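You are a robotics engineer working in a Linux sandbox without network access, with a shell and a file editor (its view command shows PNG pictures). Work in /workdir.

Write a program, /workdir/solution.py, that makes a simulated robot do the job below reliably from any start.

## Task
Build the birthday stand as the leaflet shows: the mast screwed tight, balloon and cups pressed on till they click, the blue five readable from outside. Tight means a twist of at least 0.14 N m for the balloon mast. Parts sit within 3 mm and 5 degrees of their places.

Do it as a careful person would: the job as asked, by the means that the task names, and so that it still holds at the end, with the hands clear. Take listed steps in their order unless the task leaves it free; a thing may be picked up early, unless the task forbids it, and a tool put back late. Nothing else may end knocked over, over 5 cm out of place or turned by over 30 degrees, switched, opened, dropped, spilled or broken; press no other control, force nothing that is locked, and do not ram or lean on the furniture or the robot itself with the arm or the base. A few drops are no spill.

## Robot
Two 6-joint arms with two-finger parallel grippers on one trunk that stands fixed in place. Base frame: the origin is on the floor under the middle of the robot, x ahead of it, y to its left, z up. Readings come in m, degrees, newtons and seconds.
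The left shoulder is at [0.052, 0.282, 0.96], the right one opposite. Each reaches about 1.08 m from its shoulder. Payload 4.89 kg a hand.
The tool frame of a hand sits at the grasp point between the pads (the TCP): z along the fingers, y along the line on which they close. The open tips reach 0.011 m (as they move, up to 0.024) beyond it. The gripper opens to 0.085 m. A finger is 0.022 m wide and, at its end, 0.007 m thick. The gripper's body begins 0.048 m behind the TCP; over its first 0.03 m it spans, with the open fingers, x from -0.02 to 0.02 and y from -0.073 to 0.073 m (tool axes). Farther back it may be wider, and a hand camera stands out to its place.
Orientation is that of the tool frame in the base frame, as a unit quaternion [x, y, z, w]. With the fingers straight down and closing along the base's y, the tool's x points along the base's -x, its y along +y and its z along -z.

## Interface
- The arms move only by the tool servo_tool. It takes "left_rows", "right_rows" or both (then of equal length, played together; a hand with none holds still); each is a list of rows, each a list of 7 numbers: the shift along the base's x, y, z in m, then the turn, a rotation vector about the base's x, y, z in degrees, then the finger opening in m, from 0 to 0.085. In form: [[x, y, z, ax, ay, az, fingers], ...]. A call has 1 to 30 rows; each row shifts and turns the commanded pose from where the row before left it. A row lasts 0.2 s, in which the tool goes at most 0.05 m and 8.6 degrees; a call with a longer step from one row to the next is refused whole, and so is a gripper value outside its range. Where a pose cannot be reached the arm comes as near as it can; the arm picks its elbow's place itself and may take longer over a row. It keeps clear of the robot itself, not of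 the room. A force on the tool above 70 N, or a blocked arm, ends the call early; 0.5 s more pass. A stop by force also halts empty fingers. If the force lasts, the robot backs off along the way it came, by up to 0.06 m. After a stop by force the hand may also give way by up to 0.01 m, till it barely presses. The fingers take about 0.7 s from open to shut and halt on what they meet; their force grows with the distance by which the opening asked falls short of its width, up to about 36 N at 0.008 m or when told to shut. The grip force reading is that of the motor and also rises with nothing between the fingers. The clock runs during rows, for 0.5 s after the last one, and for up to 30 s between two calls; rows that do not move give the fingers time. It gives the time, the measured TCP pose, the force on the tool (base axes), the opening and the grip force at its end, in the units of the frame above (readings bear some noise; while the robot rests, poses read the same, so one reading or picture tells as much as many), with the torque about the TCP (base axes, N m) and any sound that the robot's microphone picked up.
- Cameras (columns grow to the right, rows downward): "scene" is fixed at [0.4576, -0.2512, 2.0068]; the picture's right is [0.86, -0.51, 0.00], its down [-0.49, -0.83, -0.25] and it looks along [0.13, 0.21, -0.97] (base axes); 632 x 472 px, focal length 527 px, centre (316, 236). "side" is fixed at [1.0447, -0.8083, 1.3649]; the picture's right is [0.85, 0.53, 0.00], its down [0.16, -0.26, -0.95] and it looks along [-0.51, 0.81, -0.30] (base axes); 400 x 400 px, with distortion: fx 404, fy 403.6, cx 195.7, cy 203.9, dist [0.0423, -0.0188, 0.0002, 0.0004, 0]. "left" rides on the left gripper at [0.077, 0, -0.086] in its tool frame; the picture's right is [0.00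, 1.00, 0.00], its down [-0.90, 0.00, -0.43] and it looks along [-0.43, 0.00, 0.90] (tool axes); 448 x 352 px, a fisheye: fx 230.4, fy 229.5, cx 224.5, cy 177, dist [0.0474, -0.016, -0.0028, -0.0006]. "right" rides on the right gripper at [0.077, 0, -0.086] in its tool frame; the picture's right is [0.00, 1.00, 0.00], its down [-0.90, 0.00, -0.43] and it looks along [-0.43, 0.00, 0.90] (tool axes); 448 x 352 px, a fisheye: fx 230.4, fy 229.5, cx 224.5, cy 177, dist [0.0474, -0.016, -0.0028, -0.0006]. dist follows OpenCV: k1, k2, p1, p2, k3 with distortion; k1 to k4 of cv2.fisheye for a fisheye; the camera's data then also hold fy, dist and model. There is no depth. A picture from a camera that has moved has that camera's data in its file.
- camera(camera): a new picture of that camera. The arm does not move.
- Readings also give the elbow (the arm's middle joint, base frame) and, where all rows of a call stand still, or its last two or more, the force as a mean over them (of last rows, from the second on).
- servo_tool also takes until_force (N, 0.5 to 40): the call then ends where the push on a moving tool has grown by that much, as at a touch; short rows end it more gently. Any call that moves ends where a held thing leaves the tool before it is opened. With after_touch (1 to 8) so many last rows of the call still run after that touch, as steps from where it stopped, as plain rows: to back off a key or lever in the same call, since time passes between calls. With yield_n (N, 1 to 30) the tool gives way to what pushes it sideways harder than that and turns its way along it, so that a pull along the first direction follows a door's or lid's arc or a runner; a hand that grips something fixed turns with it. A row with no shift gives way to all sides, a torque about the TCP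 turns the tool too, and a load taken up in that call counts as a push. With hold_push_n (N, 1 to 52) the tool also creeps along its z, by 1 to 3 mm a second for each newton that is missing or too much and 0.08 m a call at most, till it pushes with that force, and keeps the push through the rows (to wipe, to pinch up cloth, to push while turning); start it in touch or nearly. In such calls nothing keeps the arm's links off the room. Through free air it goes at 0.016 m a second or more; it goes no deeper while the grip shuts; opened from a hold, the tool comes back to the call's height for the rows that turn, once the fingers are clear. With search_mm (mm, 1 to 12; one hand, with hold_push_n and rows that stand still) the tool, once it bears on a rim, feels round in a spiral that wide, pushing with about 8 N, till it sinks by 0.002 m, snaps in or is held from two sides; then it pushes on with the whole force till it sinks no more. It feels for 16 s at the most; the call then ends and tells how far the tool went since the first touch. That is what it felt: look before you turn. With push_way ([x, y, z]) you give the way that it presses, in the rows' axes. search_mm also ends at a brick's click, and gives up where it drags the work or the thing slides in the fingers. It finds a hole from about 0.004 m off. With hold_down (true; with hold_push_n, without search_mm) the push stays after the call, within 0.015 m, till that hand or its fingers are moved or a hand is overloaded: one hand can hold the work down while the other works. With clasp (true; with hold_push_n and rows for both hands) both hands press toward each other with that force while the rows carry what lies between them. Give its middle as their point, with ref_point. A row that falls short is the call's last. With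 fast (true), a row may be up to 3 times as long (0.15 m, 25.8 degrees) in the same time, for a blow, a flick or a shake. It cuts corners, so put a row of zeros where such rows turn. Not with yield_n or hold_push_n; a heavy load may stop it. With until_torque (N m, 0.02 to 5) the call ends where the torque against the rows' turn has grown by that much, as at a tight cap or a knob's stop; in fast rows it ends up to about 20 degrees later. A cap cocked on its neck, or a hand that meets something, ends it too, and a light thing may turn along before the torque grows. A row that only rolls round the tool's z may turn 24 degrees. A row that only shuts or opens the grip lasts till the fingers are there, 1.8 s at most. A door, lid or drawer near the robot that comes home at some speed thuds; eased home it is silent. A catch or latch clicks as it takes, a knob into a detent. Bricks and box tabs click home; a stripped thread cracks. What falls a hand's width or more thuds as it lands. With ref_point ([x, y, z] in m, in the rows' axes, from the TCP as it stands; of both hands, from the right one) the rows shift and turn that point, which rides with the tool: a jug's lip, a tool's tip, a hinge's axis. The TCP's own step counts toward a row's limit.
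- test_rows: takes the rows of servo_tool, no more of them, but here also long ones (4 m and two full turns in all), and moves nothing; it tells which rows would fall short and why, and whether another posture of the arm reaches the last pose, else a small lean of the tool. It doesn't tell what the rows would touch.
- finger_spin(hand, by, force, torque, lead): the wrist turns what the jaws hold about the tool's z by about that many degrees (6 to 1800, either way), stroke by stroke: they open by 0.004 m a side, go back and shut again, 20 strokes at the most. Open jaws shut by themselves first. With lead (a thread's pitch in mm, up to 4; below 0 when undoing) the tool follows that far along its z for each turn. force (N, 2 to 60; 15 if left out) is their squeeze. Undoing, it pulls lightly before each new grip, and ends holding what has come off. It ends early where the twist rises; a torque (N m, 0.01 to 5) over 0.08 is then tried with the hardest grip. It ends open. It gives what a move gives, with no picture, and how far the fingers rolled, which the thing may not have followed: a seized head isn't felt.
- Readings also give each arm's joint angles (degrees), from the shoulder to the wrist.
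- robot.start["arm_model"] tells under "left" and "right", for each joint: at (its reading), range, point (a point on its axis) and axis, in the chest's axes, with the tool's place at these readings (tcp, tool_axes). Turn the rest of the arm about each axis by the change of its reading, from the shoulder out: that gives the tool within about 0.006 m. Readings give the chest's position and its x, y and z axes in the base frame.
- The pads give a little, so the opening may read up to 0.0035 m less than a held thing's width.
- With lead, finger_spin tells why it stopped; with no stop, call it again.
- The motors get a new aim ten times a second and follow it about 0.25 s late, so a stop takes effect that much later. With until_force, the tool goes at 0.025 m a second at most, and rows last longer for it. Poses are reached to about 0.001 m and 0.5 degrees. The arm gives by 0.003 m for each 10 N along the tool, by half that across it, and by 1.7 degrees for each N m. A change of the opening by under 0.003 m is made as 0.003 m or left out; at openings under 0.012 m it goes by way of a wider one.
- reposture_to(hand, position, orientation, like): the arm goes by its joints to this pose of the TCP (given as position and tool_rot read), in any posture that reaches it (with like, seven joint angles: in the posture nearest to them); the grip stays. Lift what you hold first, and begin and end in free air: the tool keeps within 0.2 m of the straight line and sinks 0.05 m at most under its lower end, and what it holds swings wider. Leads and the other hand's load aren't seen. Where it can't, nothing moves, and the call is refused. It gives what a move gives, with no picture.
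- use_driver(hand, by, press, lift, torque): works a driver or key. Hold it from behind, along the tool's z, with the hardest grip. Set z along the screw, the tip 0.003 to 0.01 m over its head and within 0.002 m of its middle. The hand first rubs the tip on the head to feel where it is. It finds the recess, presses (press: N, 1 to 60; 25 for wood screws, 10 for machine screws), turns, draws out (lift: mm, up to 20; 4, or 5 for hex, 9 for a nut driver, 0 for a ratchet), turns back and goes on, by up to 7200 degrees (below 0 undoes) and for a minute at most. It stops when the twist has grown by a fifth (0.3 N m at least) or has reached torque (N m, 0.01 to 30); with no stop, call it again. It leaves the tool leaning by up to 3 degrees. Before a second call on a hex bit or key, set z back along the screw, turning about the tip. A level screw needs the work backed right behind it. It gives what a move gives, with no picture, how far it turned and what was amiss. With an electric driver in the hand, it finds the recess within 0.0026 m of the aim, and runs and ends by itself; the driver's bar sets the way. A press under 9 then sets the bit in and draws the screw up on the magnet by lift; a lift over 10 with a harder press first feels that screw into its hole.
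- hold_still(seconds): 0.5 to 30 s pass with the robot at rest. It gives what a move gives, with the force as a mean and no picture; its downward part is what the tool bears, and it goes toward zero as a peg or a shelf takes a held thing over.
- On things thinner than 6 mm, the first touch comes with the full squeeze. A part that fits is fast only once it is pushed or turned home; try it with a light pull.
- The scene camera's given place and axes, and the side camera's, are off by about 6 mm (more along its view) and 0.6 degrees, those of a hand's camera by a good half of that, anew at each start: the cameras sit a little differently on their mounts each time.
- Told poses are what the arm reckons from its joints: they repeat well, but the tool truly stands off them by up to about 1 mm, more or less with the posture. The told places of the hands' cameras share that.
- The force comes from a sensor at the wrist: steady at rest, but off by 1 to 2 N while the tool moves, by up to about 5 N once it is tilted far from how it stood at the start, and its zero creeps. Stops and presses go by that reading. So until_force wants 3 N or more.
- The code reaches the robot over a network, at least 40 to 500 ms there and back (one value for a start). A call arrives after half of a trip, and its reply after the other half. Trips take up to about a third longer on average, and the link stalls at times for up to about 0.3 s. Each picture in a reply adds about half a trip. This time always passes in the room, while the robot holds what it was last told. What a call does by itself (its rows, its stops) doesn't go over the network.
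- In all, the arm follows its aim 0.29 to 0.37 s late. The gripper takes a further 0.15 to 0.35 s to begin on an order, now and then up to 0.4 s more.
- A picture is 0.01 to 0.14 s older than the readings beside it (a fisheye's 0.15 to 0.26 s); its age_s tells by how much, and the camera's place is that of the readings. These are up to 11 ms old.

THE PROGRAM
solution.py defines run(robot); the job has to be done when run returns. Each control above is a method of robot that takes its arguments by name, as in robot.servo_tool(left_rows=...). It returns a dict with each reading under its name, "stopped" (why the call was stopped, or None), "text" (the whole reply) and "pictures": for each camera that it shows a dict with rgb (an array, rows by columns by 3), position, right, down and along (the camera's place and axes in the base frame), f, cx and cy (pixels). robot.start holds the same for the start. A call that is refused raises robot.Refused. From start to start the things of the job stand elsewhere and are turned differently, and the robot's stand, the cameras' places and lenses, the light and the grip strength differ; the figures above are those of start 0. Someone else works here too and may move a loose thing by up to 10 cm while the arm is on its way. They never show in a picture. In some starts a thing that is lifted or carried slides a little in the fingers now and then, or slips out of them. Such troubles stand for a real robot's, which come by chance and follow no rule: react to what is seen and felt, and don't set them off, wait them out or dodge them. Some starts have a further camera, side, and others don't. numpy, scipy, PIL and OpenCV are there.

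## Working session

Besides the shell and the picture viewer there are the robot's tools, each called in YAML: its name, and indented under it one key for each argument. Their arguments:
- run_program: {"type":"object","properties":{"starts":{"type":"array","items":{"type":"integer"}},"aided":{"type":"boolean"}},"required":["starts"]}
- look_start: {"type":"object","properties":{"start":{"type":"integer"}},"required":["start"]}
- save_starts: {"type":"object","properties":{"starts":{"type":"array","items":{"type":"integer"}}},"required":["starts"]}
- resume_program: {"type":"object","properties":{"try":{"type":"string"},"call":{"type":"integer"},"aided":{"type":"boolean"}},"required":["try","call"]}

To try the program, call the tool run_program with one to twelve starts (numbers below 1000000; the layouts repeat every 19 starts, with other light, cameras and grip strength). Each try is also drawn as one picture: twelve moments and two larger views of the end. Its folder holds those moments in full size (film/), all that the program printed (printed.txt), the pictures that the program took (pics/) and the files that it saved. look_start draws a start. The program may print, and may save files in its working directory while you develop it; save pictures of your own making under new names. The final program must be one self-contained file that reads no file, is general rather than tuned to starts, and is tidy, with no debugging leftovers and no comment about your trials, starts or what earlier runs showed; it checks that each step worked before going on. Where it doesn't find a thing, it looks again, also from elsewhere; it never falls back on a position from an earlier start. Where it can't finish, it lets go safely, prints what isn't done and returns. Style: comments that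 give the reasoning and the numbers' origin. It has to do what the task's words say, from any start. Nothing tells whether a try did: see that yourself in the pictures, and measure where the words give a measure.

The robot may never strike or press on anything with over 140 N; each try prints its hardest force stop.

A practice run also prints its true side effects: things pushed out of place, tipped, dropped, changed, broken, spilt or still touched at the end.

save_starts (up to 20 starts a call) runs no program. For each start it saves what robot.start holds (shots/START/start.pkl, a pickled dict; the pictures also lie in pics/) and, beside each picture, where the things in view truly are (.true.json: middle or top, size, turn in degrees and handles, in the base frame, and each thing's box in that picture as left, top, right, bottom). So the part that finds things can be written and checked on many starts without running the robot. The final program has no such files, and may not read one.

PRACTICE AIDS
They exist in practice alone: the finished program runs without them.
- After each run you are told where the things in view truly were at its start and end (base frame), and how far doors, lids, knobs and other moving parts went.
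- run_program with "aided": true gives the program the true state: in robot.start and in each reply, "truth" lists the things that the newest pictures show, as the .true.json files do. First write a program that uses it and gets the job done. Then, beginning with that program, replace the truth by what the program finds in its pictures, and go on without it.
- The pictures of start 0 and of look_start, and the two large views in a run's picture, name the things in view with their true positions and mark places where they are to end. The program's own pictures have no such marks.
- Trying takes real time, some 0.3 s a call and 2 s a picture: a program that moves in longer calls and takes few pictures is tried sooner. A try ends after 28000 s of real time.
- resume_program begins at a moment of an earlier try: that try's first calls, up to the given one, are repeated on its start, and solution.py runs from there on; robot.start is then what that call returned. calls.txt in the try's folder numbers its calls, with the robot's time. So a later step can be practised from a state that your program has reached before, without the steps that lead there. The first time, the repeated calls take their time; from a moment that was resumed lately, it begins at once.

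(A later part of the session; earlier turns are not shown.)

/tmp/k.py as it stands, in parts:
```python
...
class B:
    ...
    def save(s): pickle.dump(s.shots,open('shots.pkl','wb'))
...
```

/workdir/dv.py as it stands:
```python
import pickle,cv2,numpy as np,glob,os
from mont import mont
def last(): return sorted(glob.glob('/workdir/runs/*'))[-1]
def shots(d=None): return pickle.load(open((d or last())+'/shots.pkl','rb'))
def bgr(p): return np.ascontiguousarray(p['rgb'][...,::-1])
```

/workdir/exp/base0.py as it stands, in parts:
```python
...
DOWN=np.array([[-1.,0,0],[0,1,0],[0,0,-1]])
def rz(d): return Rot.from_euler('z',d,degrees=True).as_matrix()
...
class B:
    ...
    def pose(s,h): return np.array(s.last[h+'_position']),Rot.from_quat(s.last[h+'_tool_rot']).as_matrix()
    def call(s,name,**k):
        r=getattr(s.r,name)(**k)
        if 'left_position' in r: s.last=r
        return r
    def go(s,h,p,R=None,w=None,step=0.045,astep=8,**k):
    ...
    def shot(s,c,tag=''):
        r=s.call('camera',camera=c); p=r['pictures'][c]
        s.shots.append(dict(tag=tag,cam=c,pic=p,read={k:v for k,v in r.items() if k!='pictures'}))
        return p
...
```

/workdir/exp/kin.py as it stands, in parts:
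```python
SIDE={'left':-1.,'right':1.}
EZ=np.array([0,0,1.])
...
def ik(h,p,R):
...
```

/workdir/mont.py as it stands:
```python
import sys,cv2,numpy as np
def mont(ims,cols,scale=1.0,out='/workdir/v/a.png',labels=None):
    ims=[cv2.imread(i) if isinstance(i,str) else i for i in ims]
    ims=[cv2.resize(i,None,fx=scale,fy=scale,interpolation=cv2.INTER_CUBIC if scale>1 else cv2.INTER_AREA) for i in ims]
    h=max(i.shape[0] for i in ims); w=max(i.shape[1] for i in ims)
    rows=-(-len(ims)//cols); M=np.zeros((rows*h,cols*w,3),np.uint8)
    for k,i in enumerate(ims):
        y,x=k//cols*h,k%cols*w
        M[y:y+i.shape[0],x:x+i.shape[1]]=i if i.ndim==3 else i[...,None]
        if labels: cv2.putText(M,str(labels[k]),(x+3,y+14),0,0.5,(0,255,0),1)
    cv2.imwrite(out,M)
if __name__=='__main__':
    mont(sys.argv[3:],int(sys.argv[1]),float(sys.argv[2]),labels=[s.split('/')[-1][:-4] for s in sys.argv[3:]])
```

View /workdir/v/a.png

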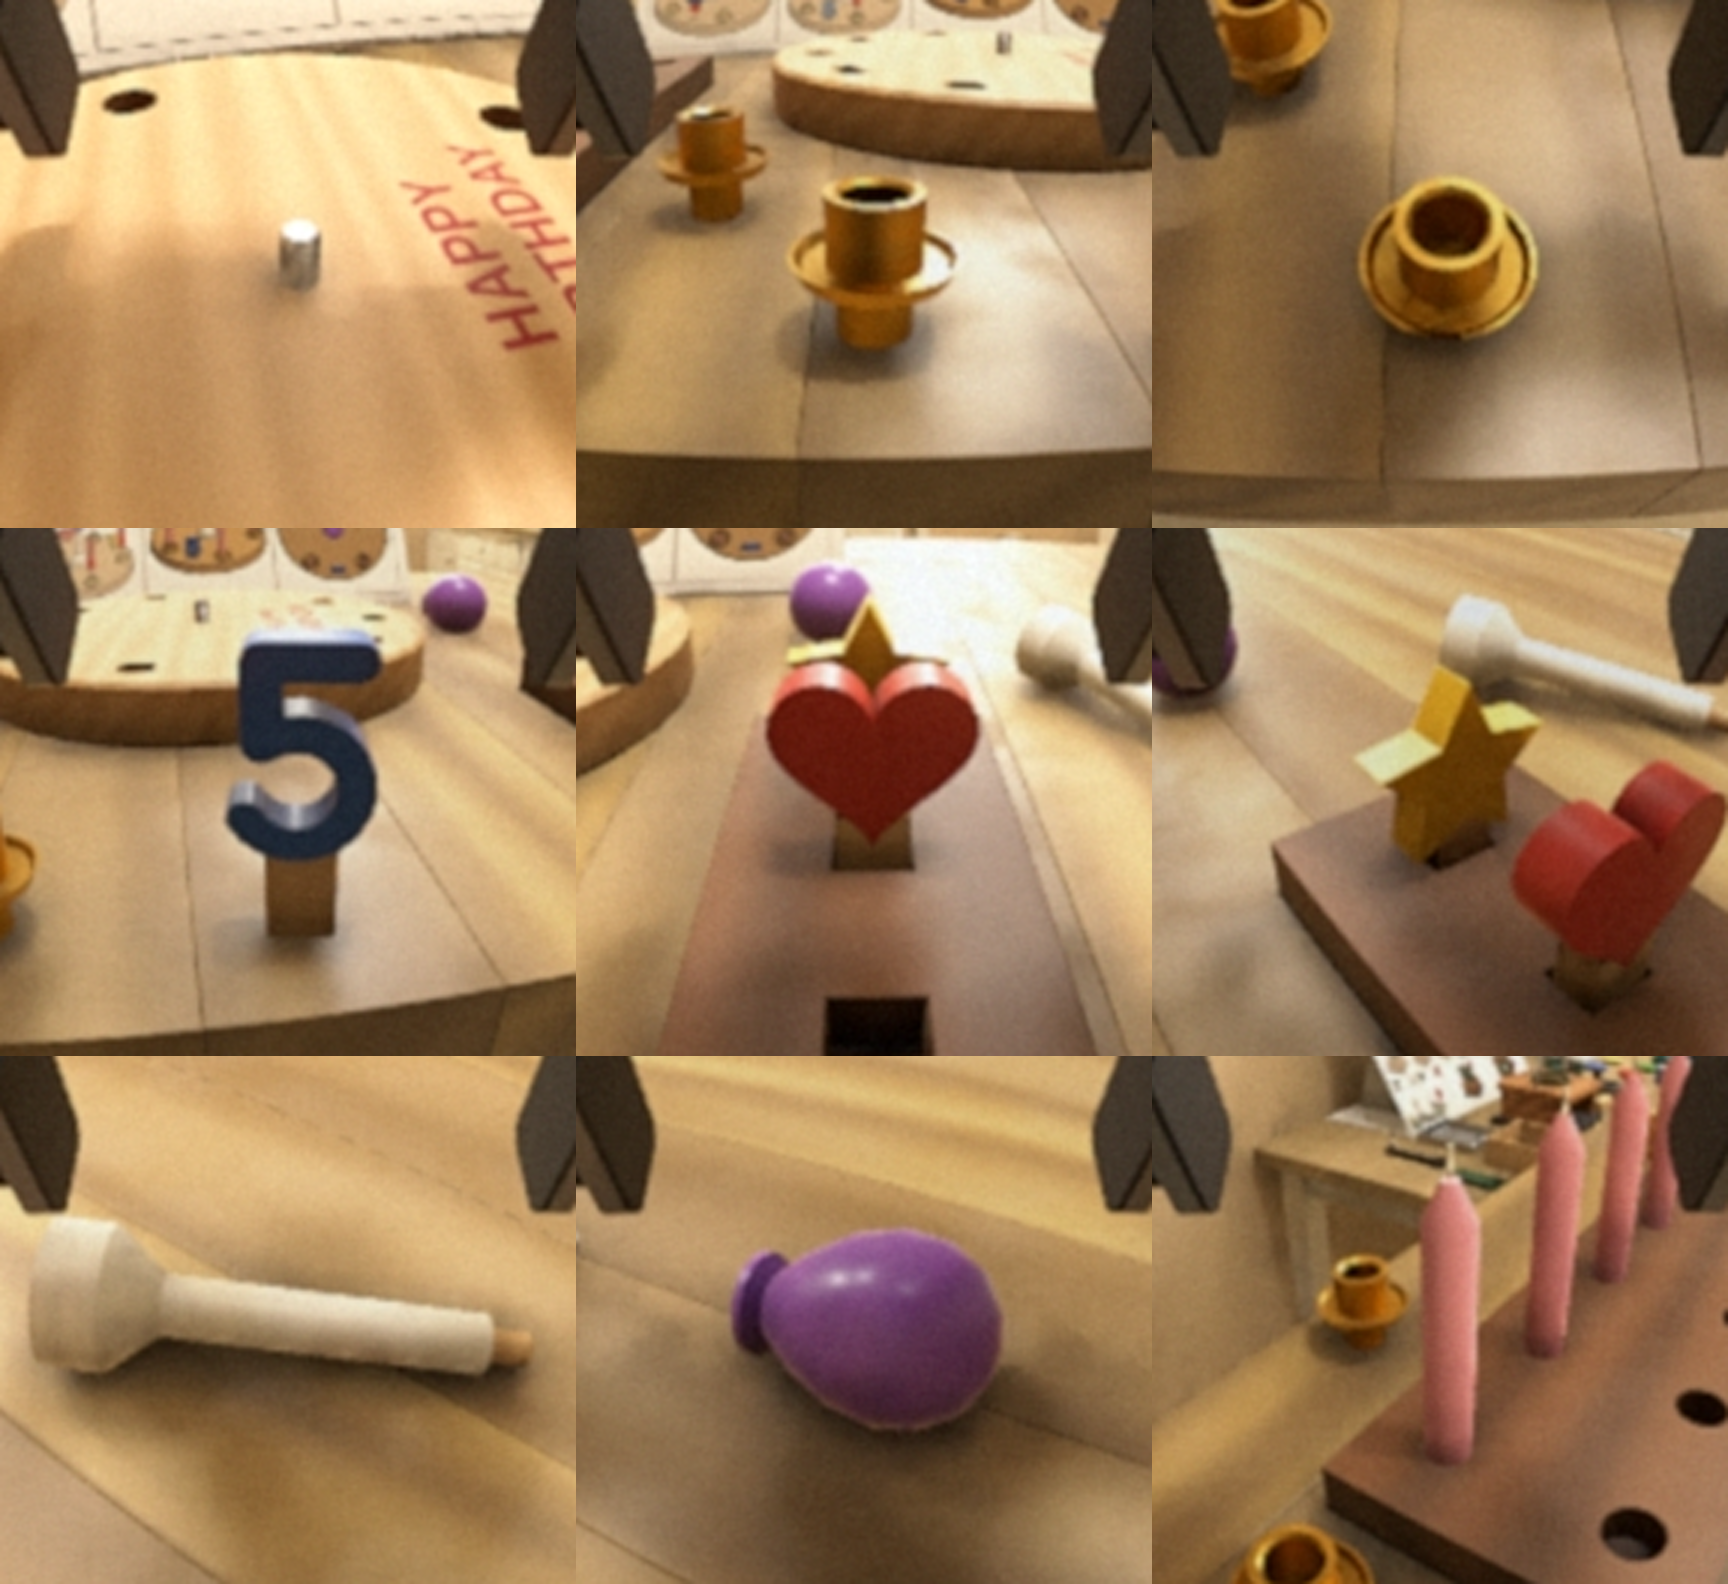

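View /workdir/v/b.png

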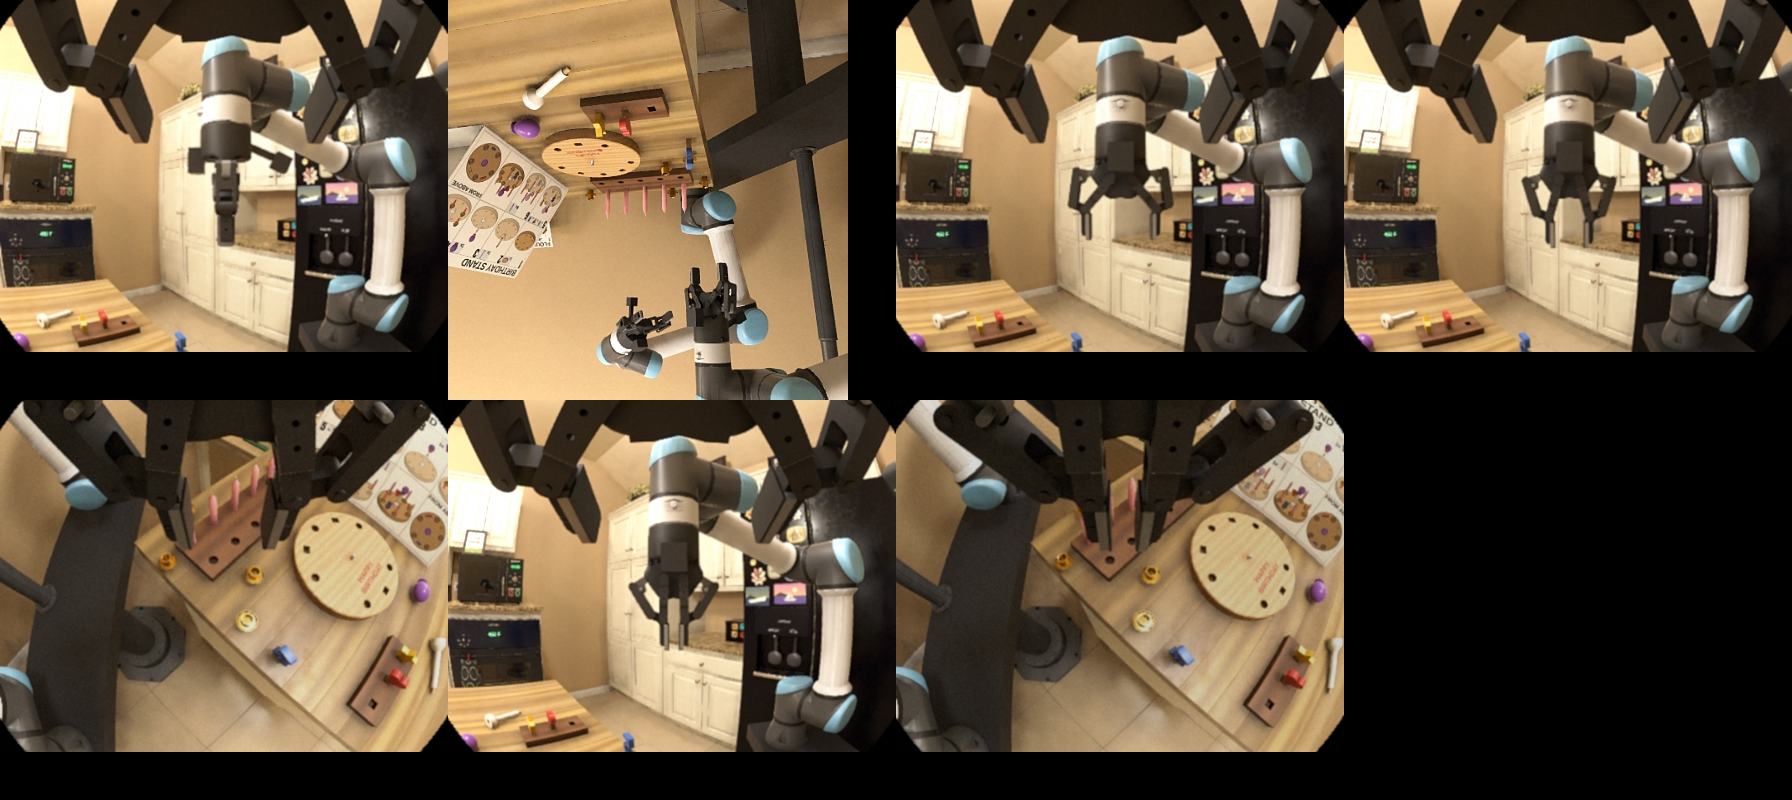

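```bash
cd /workdir
cat > exp/cam.py <<'E'
import numpy as np, cv2
from scipy.spatial.transform import Rotation as Rot
class View:
    def __init__(s,pic,corr=np.zeros(6)):
        s.pic=pic; s.rgb=pic['rgb']; s.f=np.array([pic['f'],pic.get('fy',pic['f'])]); s.c=np.array([pic['cx'],pic['cy']]); s.k=pic.get('dist'); s.model=pic.get('model')
        A=np.array([pic['right'],pic['down'],pic['along']]).T
        u,_,vt=np.linalg.svd(A); s.A0=u@vt; s.p0=np.array(pic['position']); s.set(corr)
    def set(s,corr):
        s.p=s.p0+s.A0@corr[:3]; s.A=s.A0@Rot.from_rotvec(corr[3:]).as_matrix(); return s
    def project(s,P):
        q=(P-s.p)@s.A
        if s.model=='fisheye':
            r=np.hypot(q[...,0],q[...,1])+1e-12; t=np.arctan2(r,q[...,2]); t2=t*t; k=s.k
            m=t*(1+t2*(k[0]+t2*(k[1]+t2*(k[2]+t2*k[3]))))/r
            return q[...,:2]*m[...,None]*s.f+s.c
        return q[...,:2]/q[...,2:]*s.f+s.c
    def rays(s,uv):
        x=(np.asarray(uv,float)-s.c)/s.f
        if s.model=='fisheye':
            d=np.hypot(x[...,0],x[...,1])+1e-12; t=d.copy(); k=s.k
            for _ in range(8):
                t2=t*t; t=d/(1+t2*(k[0]+t2*(k[1]+t2*(k[2]+t2*k[3]))))
            q=np.concatenate([x*(np.sin(t)/d)[...,None],np.cos(t)[...,None]],-1)
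        else:
            q=np.concatenate([x,np.ones_like(x[...,:1])],-1); q/=np.linalg.norm(q,axis=-1,keepdims=True)
        return q@s.A.T
    def onz(s,uv,z):
        d=s.rays(uv); return s.p+d*((z-s.p[2])/d[...,2])[...,None]
    def sample(s,P,img=None):
        uv=s.project(P).astype(np.float32)
        return cv2.remap(s.rgb if img is None else img,uv[...,0],uv[...,1],cv2.INTER_CUBIC)
    def plane(s,o,ex,ey,half,res):
        g=np.arange(-half,half+res/2,res)
        return s.sample(np.array(o)+g[None,:,None]*np.array(ex)-g[:,None,None]*np.array(ey))
E
cat > exp/cal0.py <<'E'
import sys; sys.path[:0]=['/workdir','/workdir/exp']
from dv import *; from cam import *
from scipy.optimize import least_squares
np.set_printoptions(precision=2,suppress=True,linewidth=150)
S=shots('runs/004_start0'); V=[View(s['pic']) for s in S[:7]]
o=np.array([0.69,0.016,0.992]); a=np.radians(43); ex=np.array([np.cos(a),np.sin(a),0]); ey=np.array([-np.sin(a),np.cos(a),0])
res=0.0005; obs=[]; ims=[]
for i,v in enumerate(V):
    im=v.plane(o,ex,ey,0.125,res); ims.append(im[...,::-1].copy())
    g=im[...,0].astype(float); bg=cv2.medianBlur(im[...,0].copy(),81).astype(float)
    m=(g<0.72*bg).astype(np.uint8)
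    n,lab,st,ce=cv2.connectedComponentsWithStats(m)
    for j in range(1,n):
        x,y=ce[j][0]*res-0.125,0.125-ce[j][1]*res
        if 450<st[j,4]<1000 and 0.08<np.hypot(x,y)<0.1:
            obs.append((i,np.degrees(np.arctan2(y,x)),v.project(o+x*ex+y*ey),st[j,4]*res*res*1e6))
mont(ims[:6],3,0.9)
ang=np.array([-90,-60,0,30,75,110,150,-120])
A=np.array(sorted(o_[1] for o_ in obs)); print(A)
pickle.dump(obs,open('/tmp/obs.pkl','wb'))
E
python3 exp/cal0.py
```

```text
[-126.26 -126.   -125.02 -124.34 -123.97 -122.93  -91.28  -89.13  -89.04  -88.17  -87.6   -87.54  -55.6   -55.31  -54.1   -53.21  -52.04  -51.98
  -51.97   15.81   16.54   17.57   17.6    18.55   19.85   51.35   52.48   54.33   54.69   54.79   87.93   88.02   88.58   89.32   91.21   91.7
  124.35  124.35  124.4   125.36  126.38  127.65  127.87  159.91  161.24  163.2   163.32  163.41  163.62]
```

View /workdir/v/a.png

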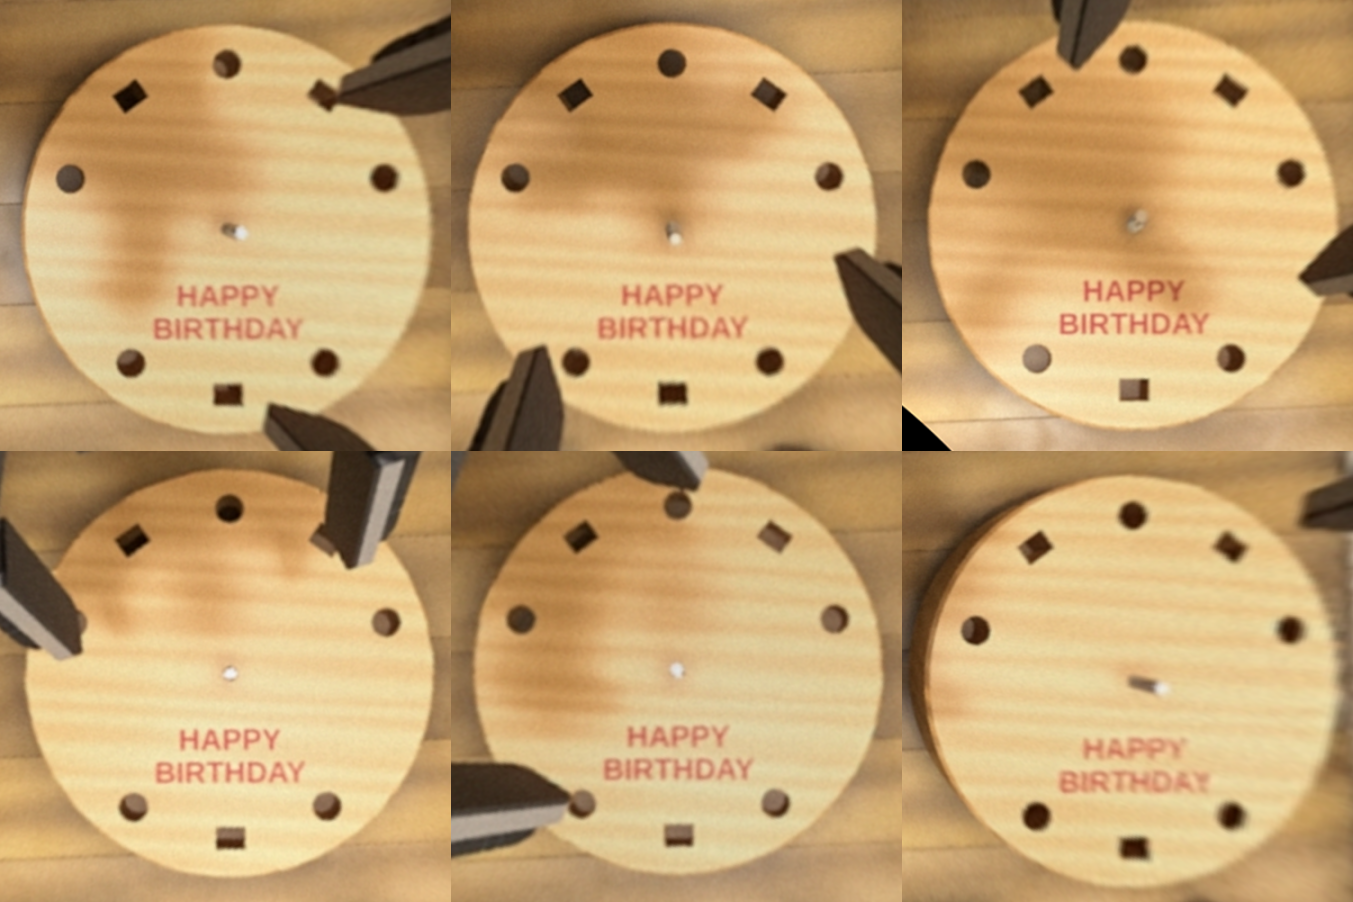

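```bash
cd /workdir; cat > exp/cal1.py <<'E'
import sys; sys.path[:0]=['/workdir','/workdir/exp']
from dv import *; from cam import *
from scipy.optimize import least_squares
from scipy.ndimage import map_coordinates
np.set_printoptions(precision=2,suppress=True,linewidth=150)
S=shots('runs/004_start0'); V=[View(s['pic']) for s in S[:8]]
obs=pickle.load(open('/tmp/obs.pkl','rb'))
ang=np.array([-126,-54,18,90,162,-90,54,126.])
def H(x,k): 
    a=np.radians(ang[k])+x[9]; return np.array([x[6]+x[10]*np.cos(a),x[7]+x[10]*np.sin(a),x[8]])
def f(x):
    for v in V: v.set(x[:6])
    return np.concatenate([V[i].project(H(x,np.argmin(abs(ang-a))))-uv for i,a,uv,_ in obs])
x0=np.r_[np.zeros(6),0.69,0.016,0.992,np.radians(43),0.092]
r=least_squares(f,x0,loss='soft_l1',f_scale=0.3,x_scale=0.001); x=r.x
print(x[:3]*1000,np.degrees(x[3:6]),x[6:9]*1000,np.degrees(x[9]),x[10]*1000,np.std(r.fun)); 
print(np.sqrt(np.diag(np.linalg.inv(r.jac.T@r.jac)))*0.2*1000)
print(r.fun.reshape(-1,2).T)
print('areas',[np.mean([o[3] for o in obs if np.argmin(abs(ang-o[1]))==k]).round() for k in range(8)])
np.save('/tmp/corr0.npy',x)
# part profiles: resample on the plane through the axis that faces the camera
def grid(im,half,res,step=0.005):
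    im=np.ascontiguousarray(im[...,::-1]); n=im.shape[0]; c=half/res
    for k in range(-20,21):
        u=int(round(c+k*step/res))
        if 0<=u<n:
            for j in range(-20,21):
                w=int(round(c+j*step/res))
                if 0<=w<n: cv2.circle(im,(u,w),2 if (k%2==0 and j%2==0) else 1,(0,255,0) if k and j else (255,255,0),-1)
    return im
out=[]
def side(i,c,half,yaw=None):
    v=View(S[i]['pic'],x[:6]); d=np.array(c)-v.p
    a=np.arctan2(d[1],d[0])-np.pi/2 if yaw is None else np.radians(yaw)
    res=half/300
    out.append(grid(v.plane(c,[np.cos(a),np.sin(a),0],[0,0,1],half,res),half,res))
side(8,[0.485,-0.093,0.985],0.025)
n=lambda y:np.array([np.sin(np.radians(y)),-np.cos(np.radians(y)),0])*0.006
side(10,np.array([0.533,-0.152,1.005])+n(-55),0.04,-55)
side(11,np.array([0.727,-0.214,1.005])+n(-45),0.04,-45)
side(12,np.array([0.762,-0.178,1.005])+n(-45),0.04,-45)
side(15,[0.391,0.056,1.025],0.05)
side(7,[x[6],x[7],1.0],0.025)
mont(out,3)
E
python3 exp/cal1.py
```

```text
[ 3.25  0.35 -4.48] [ 0.04 -0.1   0.31] [689.37  16.58 996.05] 42.82847892085711 91.7801182709524 0.1588046741261552
[0.27 0.26 0.64 1.08 1.14 2.35 0.05 0.05 0.17 2.47 0.25]
[[-0.16 -0.01 -0.06 -0.01 -0.12 -0.   -0.05  0.18 -0.15  0.02 -0.07 -0.29 -0.19 -0.01  0.04  0.16  0.17  0.11  0.04  0.23  0.25  0.47  0.28 -0.2
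  -0.3  -0.17 -0.28 -0.1  -0.12  0.05  0.01  0.08  0.05 -0.11 -0.23  0.07 -0.05  0.19  0.07  0.16  0.06  0.08  0.07 -0.03  0.11 -0.03 -0.26  0.06
   0.06]
 [ 0.04 -0.   -0.01  0.19  0.08  0.16  0.11 -0.08 -0.11 -0.13 -0.07 -0.28 -0.04  0.03  0.02 -0.24 -0.17 -0.11 -0.32 -0.18 -0.24 -0.31 -0.4  -0.05
  -0.1  -0.07  0.17  0.    0.06 -0.15 -0.06  0.07 -0.09  0.12  0.06  0.07  0.    0.09 -0.01  0.26  0.15  0.18  0.12  0.35  0.06  0.22  0.07  0.17
   0.16]]
areas [np.float64(194.0), np.float64(192.0), np.float64(192.0), np.float64(196.0), np.float64(200.0), np.float64(190.0), np.float64(196.0), np.float64(202.0)]
```

View /workdir/v/a.png

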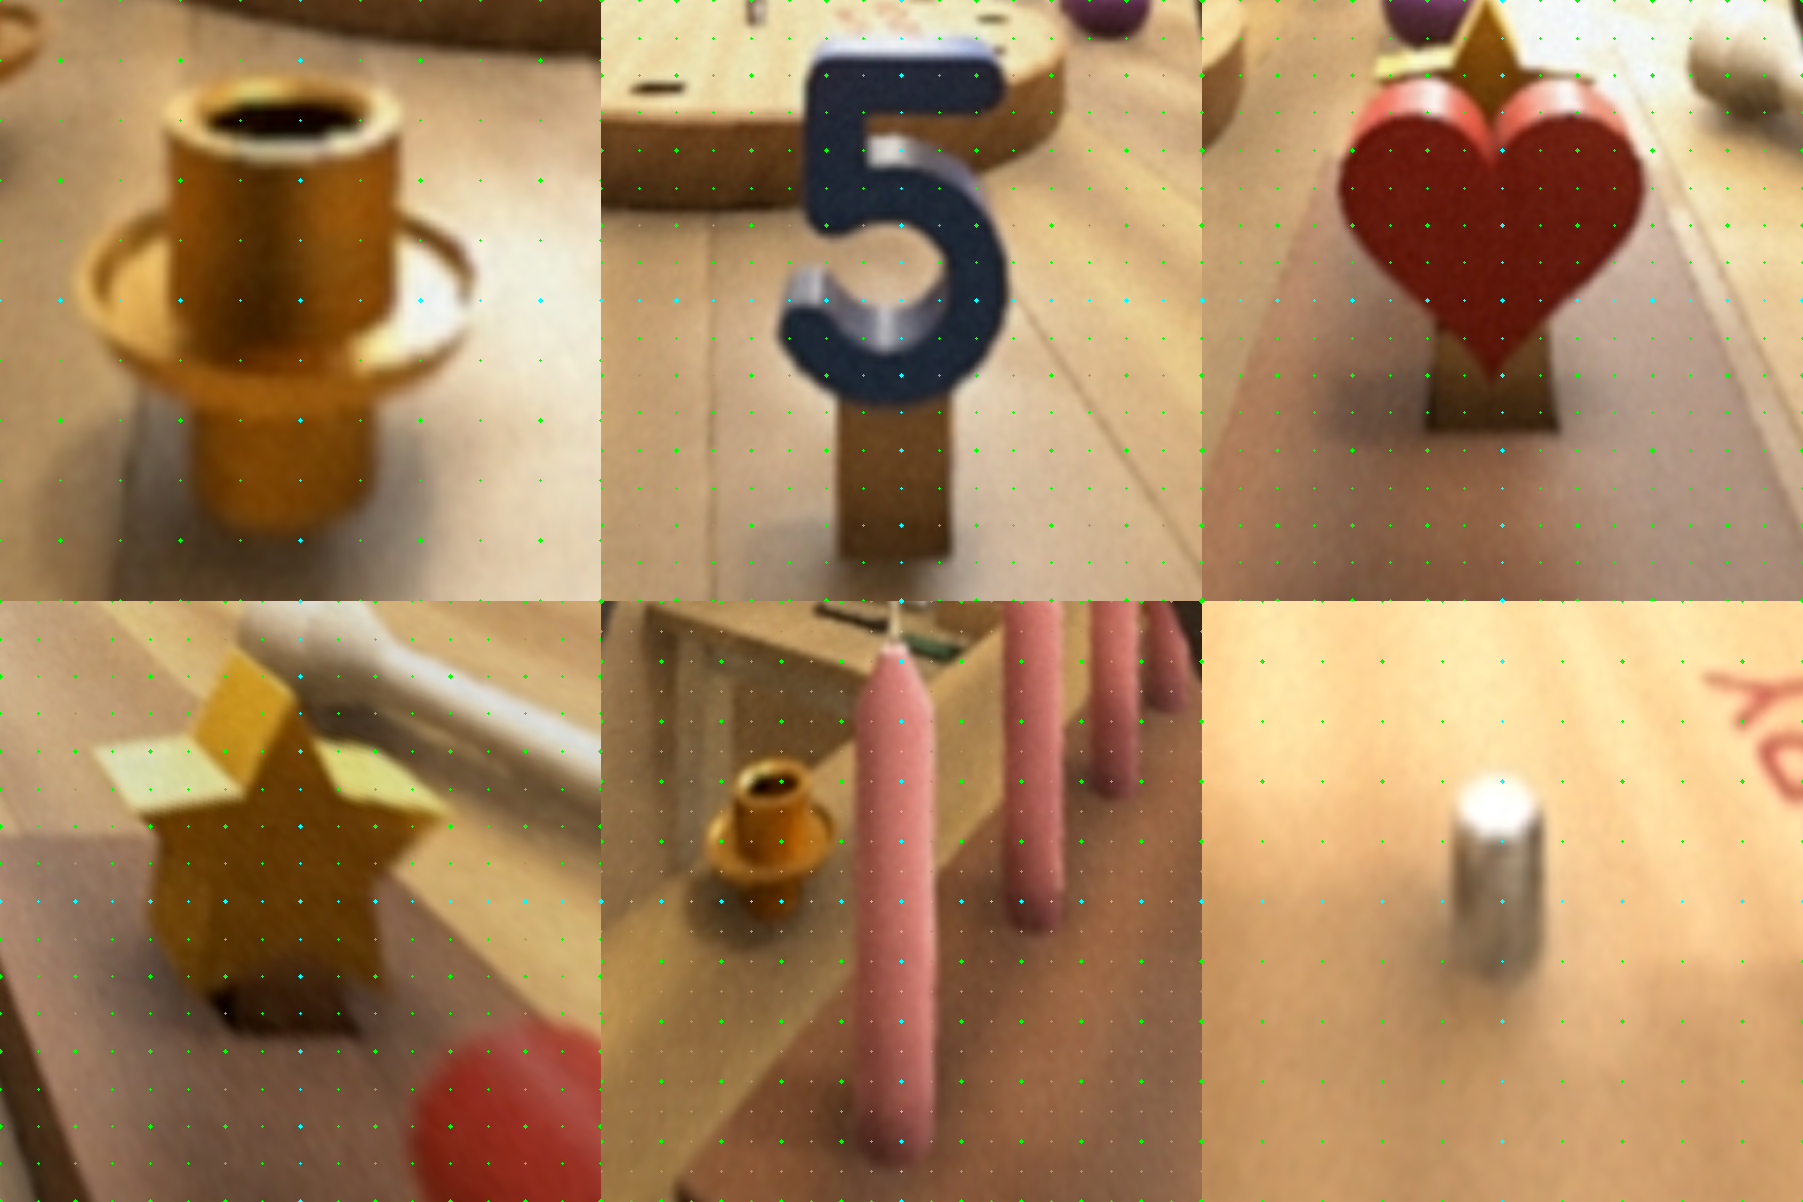

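```bash
cd /workdir; cat > exp/cal2.py <<'E'
import sys; sys.path[:0]=['/workdir','/workdir/exp']
from dv import *; from cam import *
S=shots('runs/004_start0'); x=np.load('/tmp/corr0.npy')
def grid(im,half,res,step=0.005):
    im=np.ascontiguousarray(im[...,::-1]); n=im.shape[0]; c=half/res
    for k in range(-40,41):
        u=int(round(c+k*step/res))
        if 0<=u<n:
            for j in range(-40,41):
                w=int(round(c+j*step/res))
                if 0<=w<n: cv2.circle(im,(u,w),2 if (k%2==0 and j%2==0) else 1,(0,255,0) if k and j else (255,255,0),-1)
    return im
out=[]
def ax(i,c,half,yaw,tilt):
    v=View(S[i]['pic'],x[:6]); d=np.array(c)-v.p
    a,t=np.radians([yaw,tilt]); u=np.array([np.cos(a)*np.sin(t),np.sin(a)*np.sin(t),np.cos(t)])
    e=np.cross(d,u); e/=np.linalg.norm(e); print(d@u/np.linalg.norm(d))
    res=half/325
    out.append(grid(v.plane(c,e,u,half,res),half,res))
ax(13,[0.873,-0.215,0.982],0.065,-104,97)
ax(14,[0.865,-0.052,0.989],0.0325,-125,79)
for i,e in ((16,[-1,0,0]),(18,[-1,0,0]),(19,[-1,0,0]),(21,[-1,0,0])):
    v=View(S[i]['pic']); half=0.1625; res=half/325
    out.append(grid(v.plane([0.45,-0.1,1.35],e,[0,0,1],half,res),half,res,0.01))
mont(out,3)
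E
python3 exp/cal2.py
```

```text
0.07917281078677153
-0.29183934165357933
```

View /workdir/v/a.png

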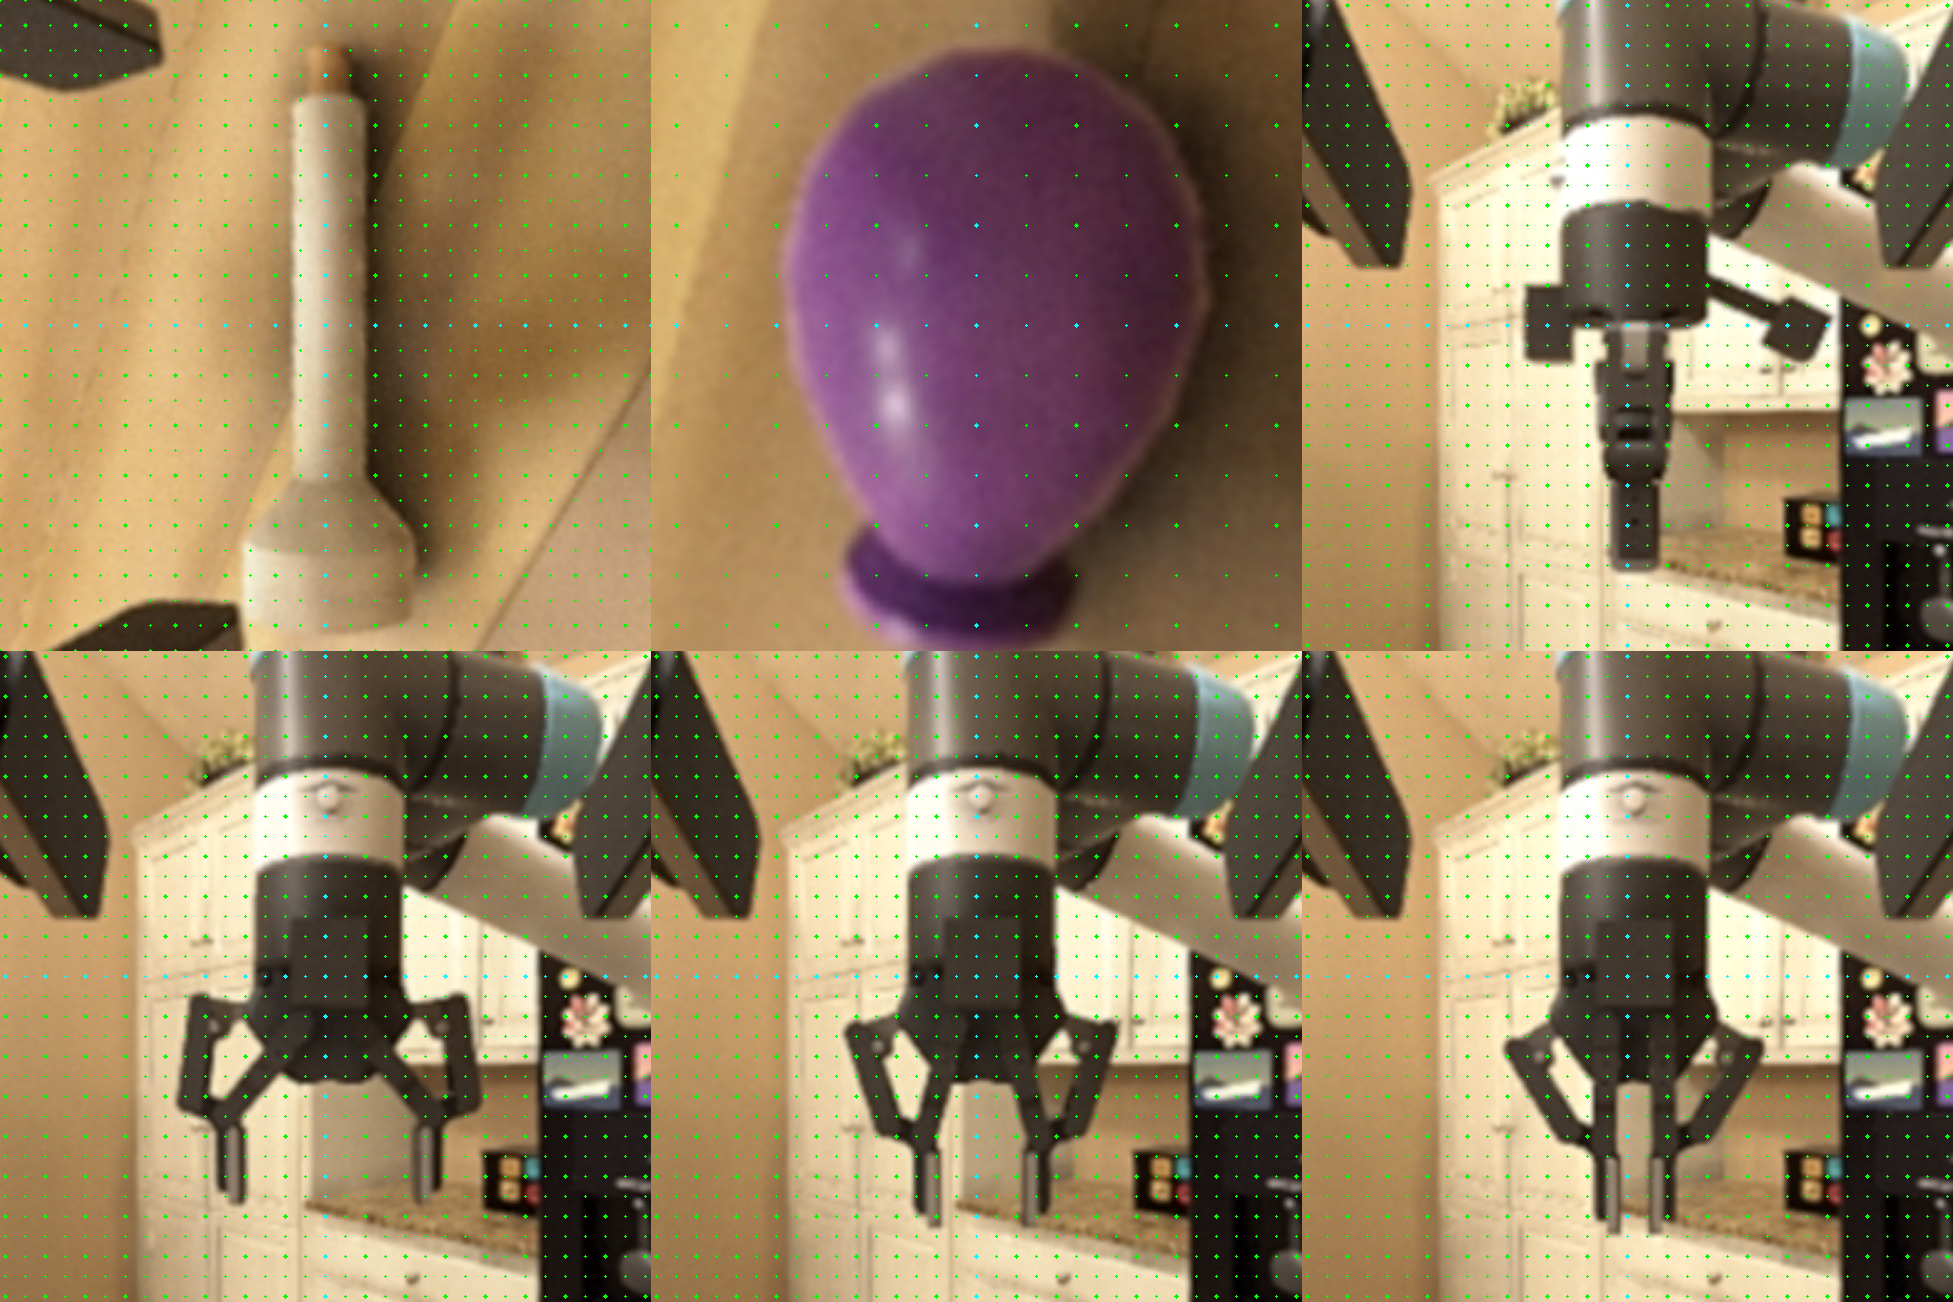

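```bash
cd /workdir
cat >> exp/kin.py <<'E'
def fk(h,q):
    s=SIDE[h]; q=np.radians(q); base=np.array([0.06,-0.42*s,0.96]); f=lambda x:x[...,None]
    phi=s*q[...,0]; er=np.stack([np.cos(phi),np.sin(phi),0*phi],-1); el=np.cross(EZ,er)
    q2,q23=q[...,1],q[...,1]+q[...,2]; th=q23-q[...,3]
    c=base+f(0.425*np.sin(q2)+0.392*np.sin(q23))*er+f(0.425*np.cos(q2)+0.392*np.cos(q23))*EZ
    a=f(np.cos(th))*er-f(np.sin(th))*EZ; n=-f(np.sin(th))*er-f(np.cos(th))*EZ
    z=f(np.sin(q[...,4]))*n+s*f(np.cos(q[...,4]))*el
    x=-f(np.cos(q[...,5]))*a-s*f(np.sin(q[...,5]))*np.cross(z,a)
    return c+s*0.134*el+0.1*a+0.242*z,np.stack([x,np.cross(z,x),z],-1)
def goj(b,h,p,R,w=None):
    if w is not None: b.w[h]=w
    p0,R0=b.pose(h); q0=ik(h,p0,R0)[0]; q1,ce=ik(h,np.array(p,float),R)
    if ce>0.999: print('UNREACHABLE',q1)
    for n in range(2,200):
        P,Rs=fk(h,np.linspace(q0,q1,n)); d=np.diff(P,axis=0); rv=Rot.from_matrix(Rs[1:]@Rs[:-1].transpose(0,2,1)).as_rotvec(degrees=True)
        if np.linalg.norm(d,axis=1).max()<0.045 and np.linalg.norm(rv,axis=1).max()<8.3: break
    rows=np.c_[d,rv,np.full(len(d),b.w[h])].tolist()
    while rows:
        r=b.call('servo_tool',**{h+'_rows':rows[:30]}); rows=rows[30:]
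        if r['stopped']: print('STOP',r['stopped']); break
    return r
STD=('t','chest position','chest axes','truth','pictures','text')
def show(tag,r,h):
    ex={k:v for k,v in r.items() if k not in STD and not k.startswith(('left_','right_','left joints','right joints')) and v is not None}
    print(tag,'t=%.1f'%r['t'],r[h+'_position'],'F',r[h+'_force'],'T',r[h+'_wrist_torque'],'w',r[h+'_gripper_width'],r[h+'_grip_force'],ex)
def truth(b,name,cam='scene'):
    r=b.r.camera(camera=cam)
    print('   truth',[(t['centre'],t['yaw'],t['tilt']) for t in r['truth'] if name in t['name']])
def still(b,h,n=3,w=None,**k):
    if w is not None: b.w[h]=w
    return b.call('servo_tool',**{h+'_rows':[[0,0,0,0,0,0,b.w[h]]]*n},**k)
E
cat > exp/e3.py <<'E'
def run(robot):
    b=B(robot); h='right'
    b.go('left',[0.35,0.45,1.3])
    C=np.array([0.6894,0.0166,0.9955]); hole=lambda a:C+0.092*np.array([np.cos(np.radians(a+42.83)),np.sin(np.radians(a+42.83)),0])
    # commanded or measured?
    b.go(h,[0.6,-0.2,1.1],w=0.019); b.go(h,[0.6,-0.2,1.0])
    show('touch',b.go(h,[0.6,-0.2,0.985],step=0.002,until_force=4),h)
    show('still',still(b,h),h)
    for dz in (-0.003,-0.003,0,0.003,0.003,0.003):
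        show('dz %g'%dz,b.call('servo_tool',right_rows=[[0,0,dz,0,0,0,0.019]]+[[0,0,0,0,0,0,0.019]]*2),h)
    b.go(h,[0.6,-0.2,1.1])
    for c,a,off in (([0.4840,-0.0924],162,[0,0,0]),([0.500,-0.0124],-126,[0.002,0.001,0])):
        b.go(h,[*c,1.08],DOWN,w=0.036); b.shot(h,'pre'); b.go(h,[*c,1.012],step=0.02)
        show('grip',still(b,h,1,w=0),h); b.shot(h,'in')
        b.go(h,[*c,1.08]); H=hole(a)+off
        b.go(h,[*H[:2],1.08]); show('above',b.go(h,[*H[:2],H[2]+0.042+0.003],step=0.02),h); b.shot(h,'above')
        show('touch',b.go(h,[*H[:2],H[2]+0.042-0.015],step=0.002,until_force=4),h)
        show('search',still(b,h,3,hold_push_n=30,search_mm=4),h); b.shot(h,'pressed')
        show('still',still(b,h),h)
        p,_=b.pose(h); show('pull',b.go(h,p+[0,0,0.004],step=0.001,until_force=4),h)
        show('open',still(b,h,1,w=0.03),h); b.go(h,[*H[:2],1.1]); truth(b,'cup',h)
    # candle
    c=[0.3905,0.0565]; b.go(h,[0.6,-0.05,1.17]); b.go(h,[*c,1.17],w=0.03); b.go(h,[*c,1.11]); b.shot(h,'pre'); b.go(h,[*c,1.055],step=0.02)
    show('grip',still(b,h,1,w=0),h); b.shot(h,'in'); show('lift',b.go(h,[*c,1.085],step=0.005),h); b.go(h,[*c,1.17]); H=hole(162)
    b.go(h,[*H[:2],1.15]); b.go(h,[*H[:2],H[2]+0.018+0.08+0.003],step=0.02); b.shot(h,'above')
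    show('touch',b.go(h,[*H[:2],H[2]+0.08-0.003],step=0.002,until_force=4),h)
    show('search',still(b,h,3,hold_push_n=10,search_mm=4),h); b.shot(h,'pressed')
    show('open',still(b,h,1,w=0.03),h); b.go(h,[*H[:2],1.17]); truth(b,'birthday candle',h)
    # five
    c=[0.532,-0.1515]; R=rz(-55+90)@rz(90)@DOWN; R=rz(-55)@DOWN
    b.go(h,[*c,1.15],R,w=0.03); b.go(h,[*c,1.09]); b.shot(h,'pre'); b.go(h,[*c,1.035],step=0.02)
    show('grip',still(b,h,1,w=0),h); b.shot(h,'in'); b.go(h,[*c,1.13]); H=hole(-90)
    b.go(h,[*H[:2],1.11],rz(42.83)@DOWN); b.go(h,[*H[:2],H[2]+0.065+0.003],step=0.02); b.shot(h,'above')
    show('touch',b.go(h,[*H[:2],H[2]+0.065-0.02],step=0.002,until_force=4),h)
    show('search',still(b,h,3,hold_push_n=10,search_mm=4),h); b.shot(h,'pressed')
    show('open',still(b,h,1,w=0.03),h); b.go(h,[*H[:2],1.13]); truth(b,'five',h)
    b.save()
E
cat exp/base0.py exp/kin.py exp/e3.py > solution.py
```

```text
(no output)
```

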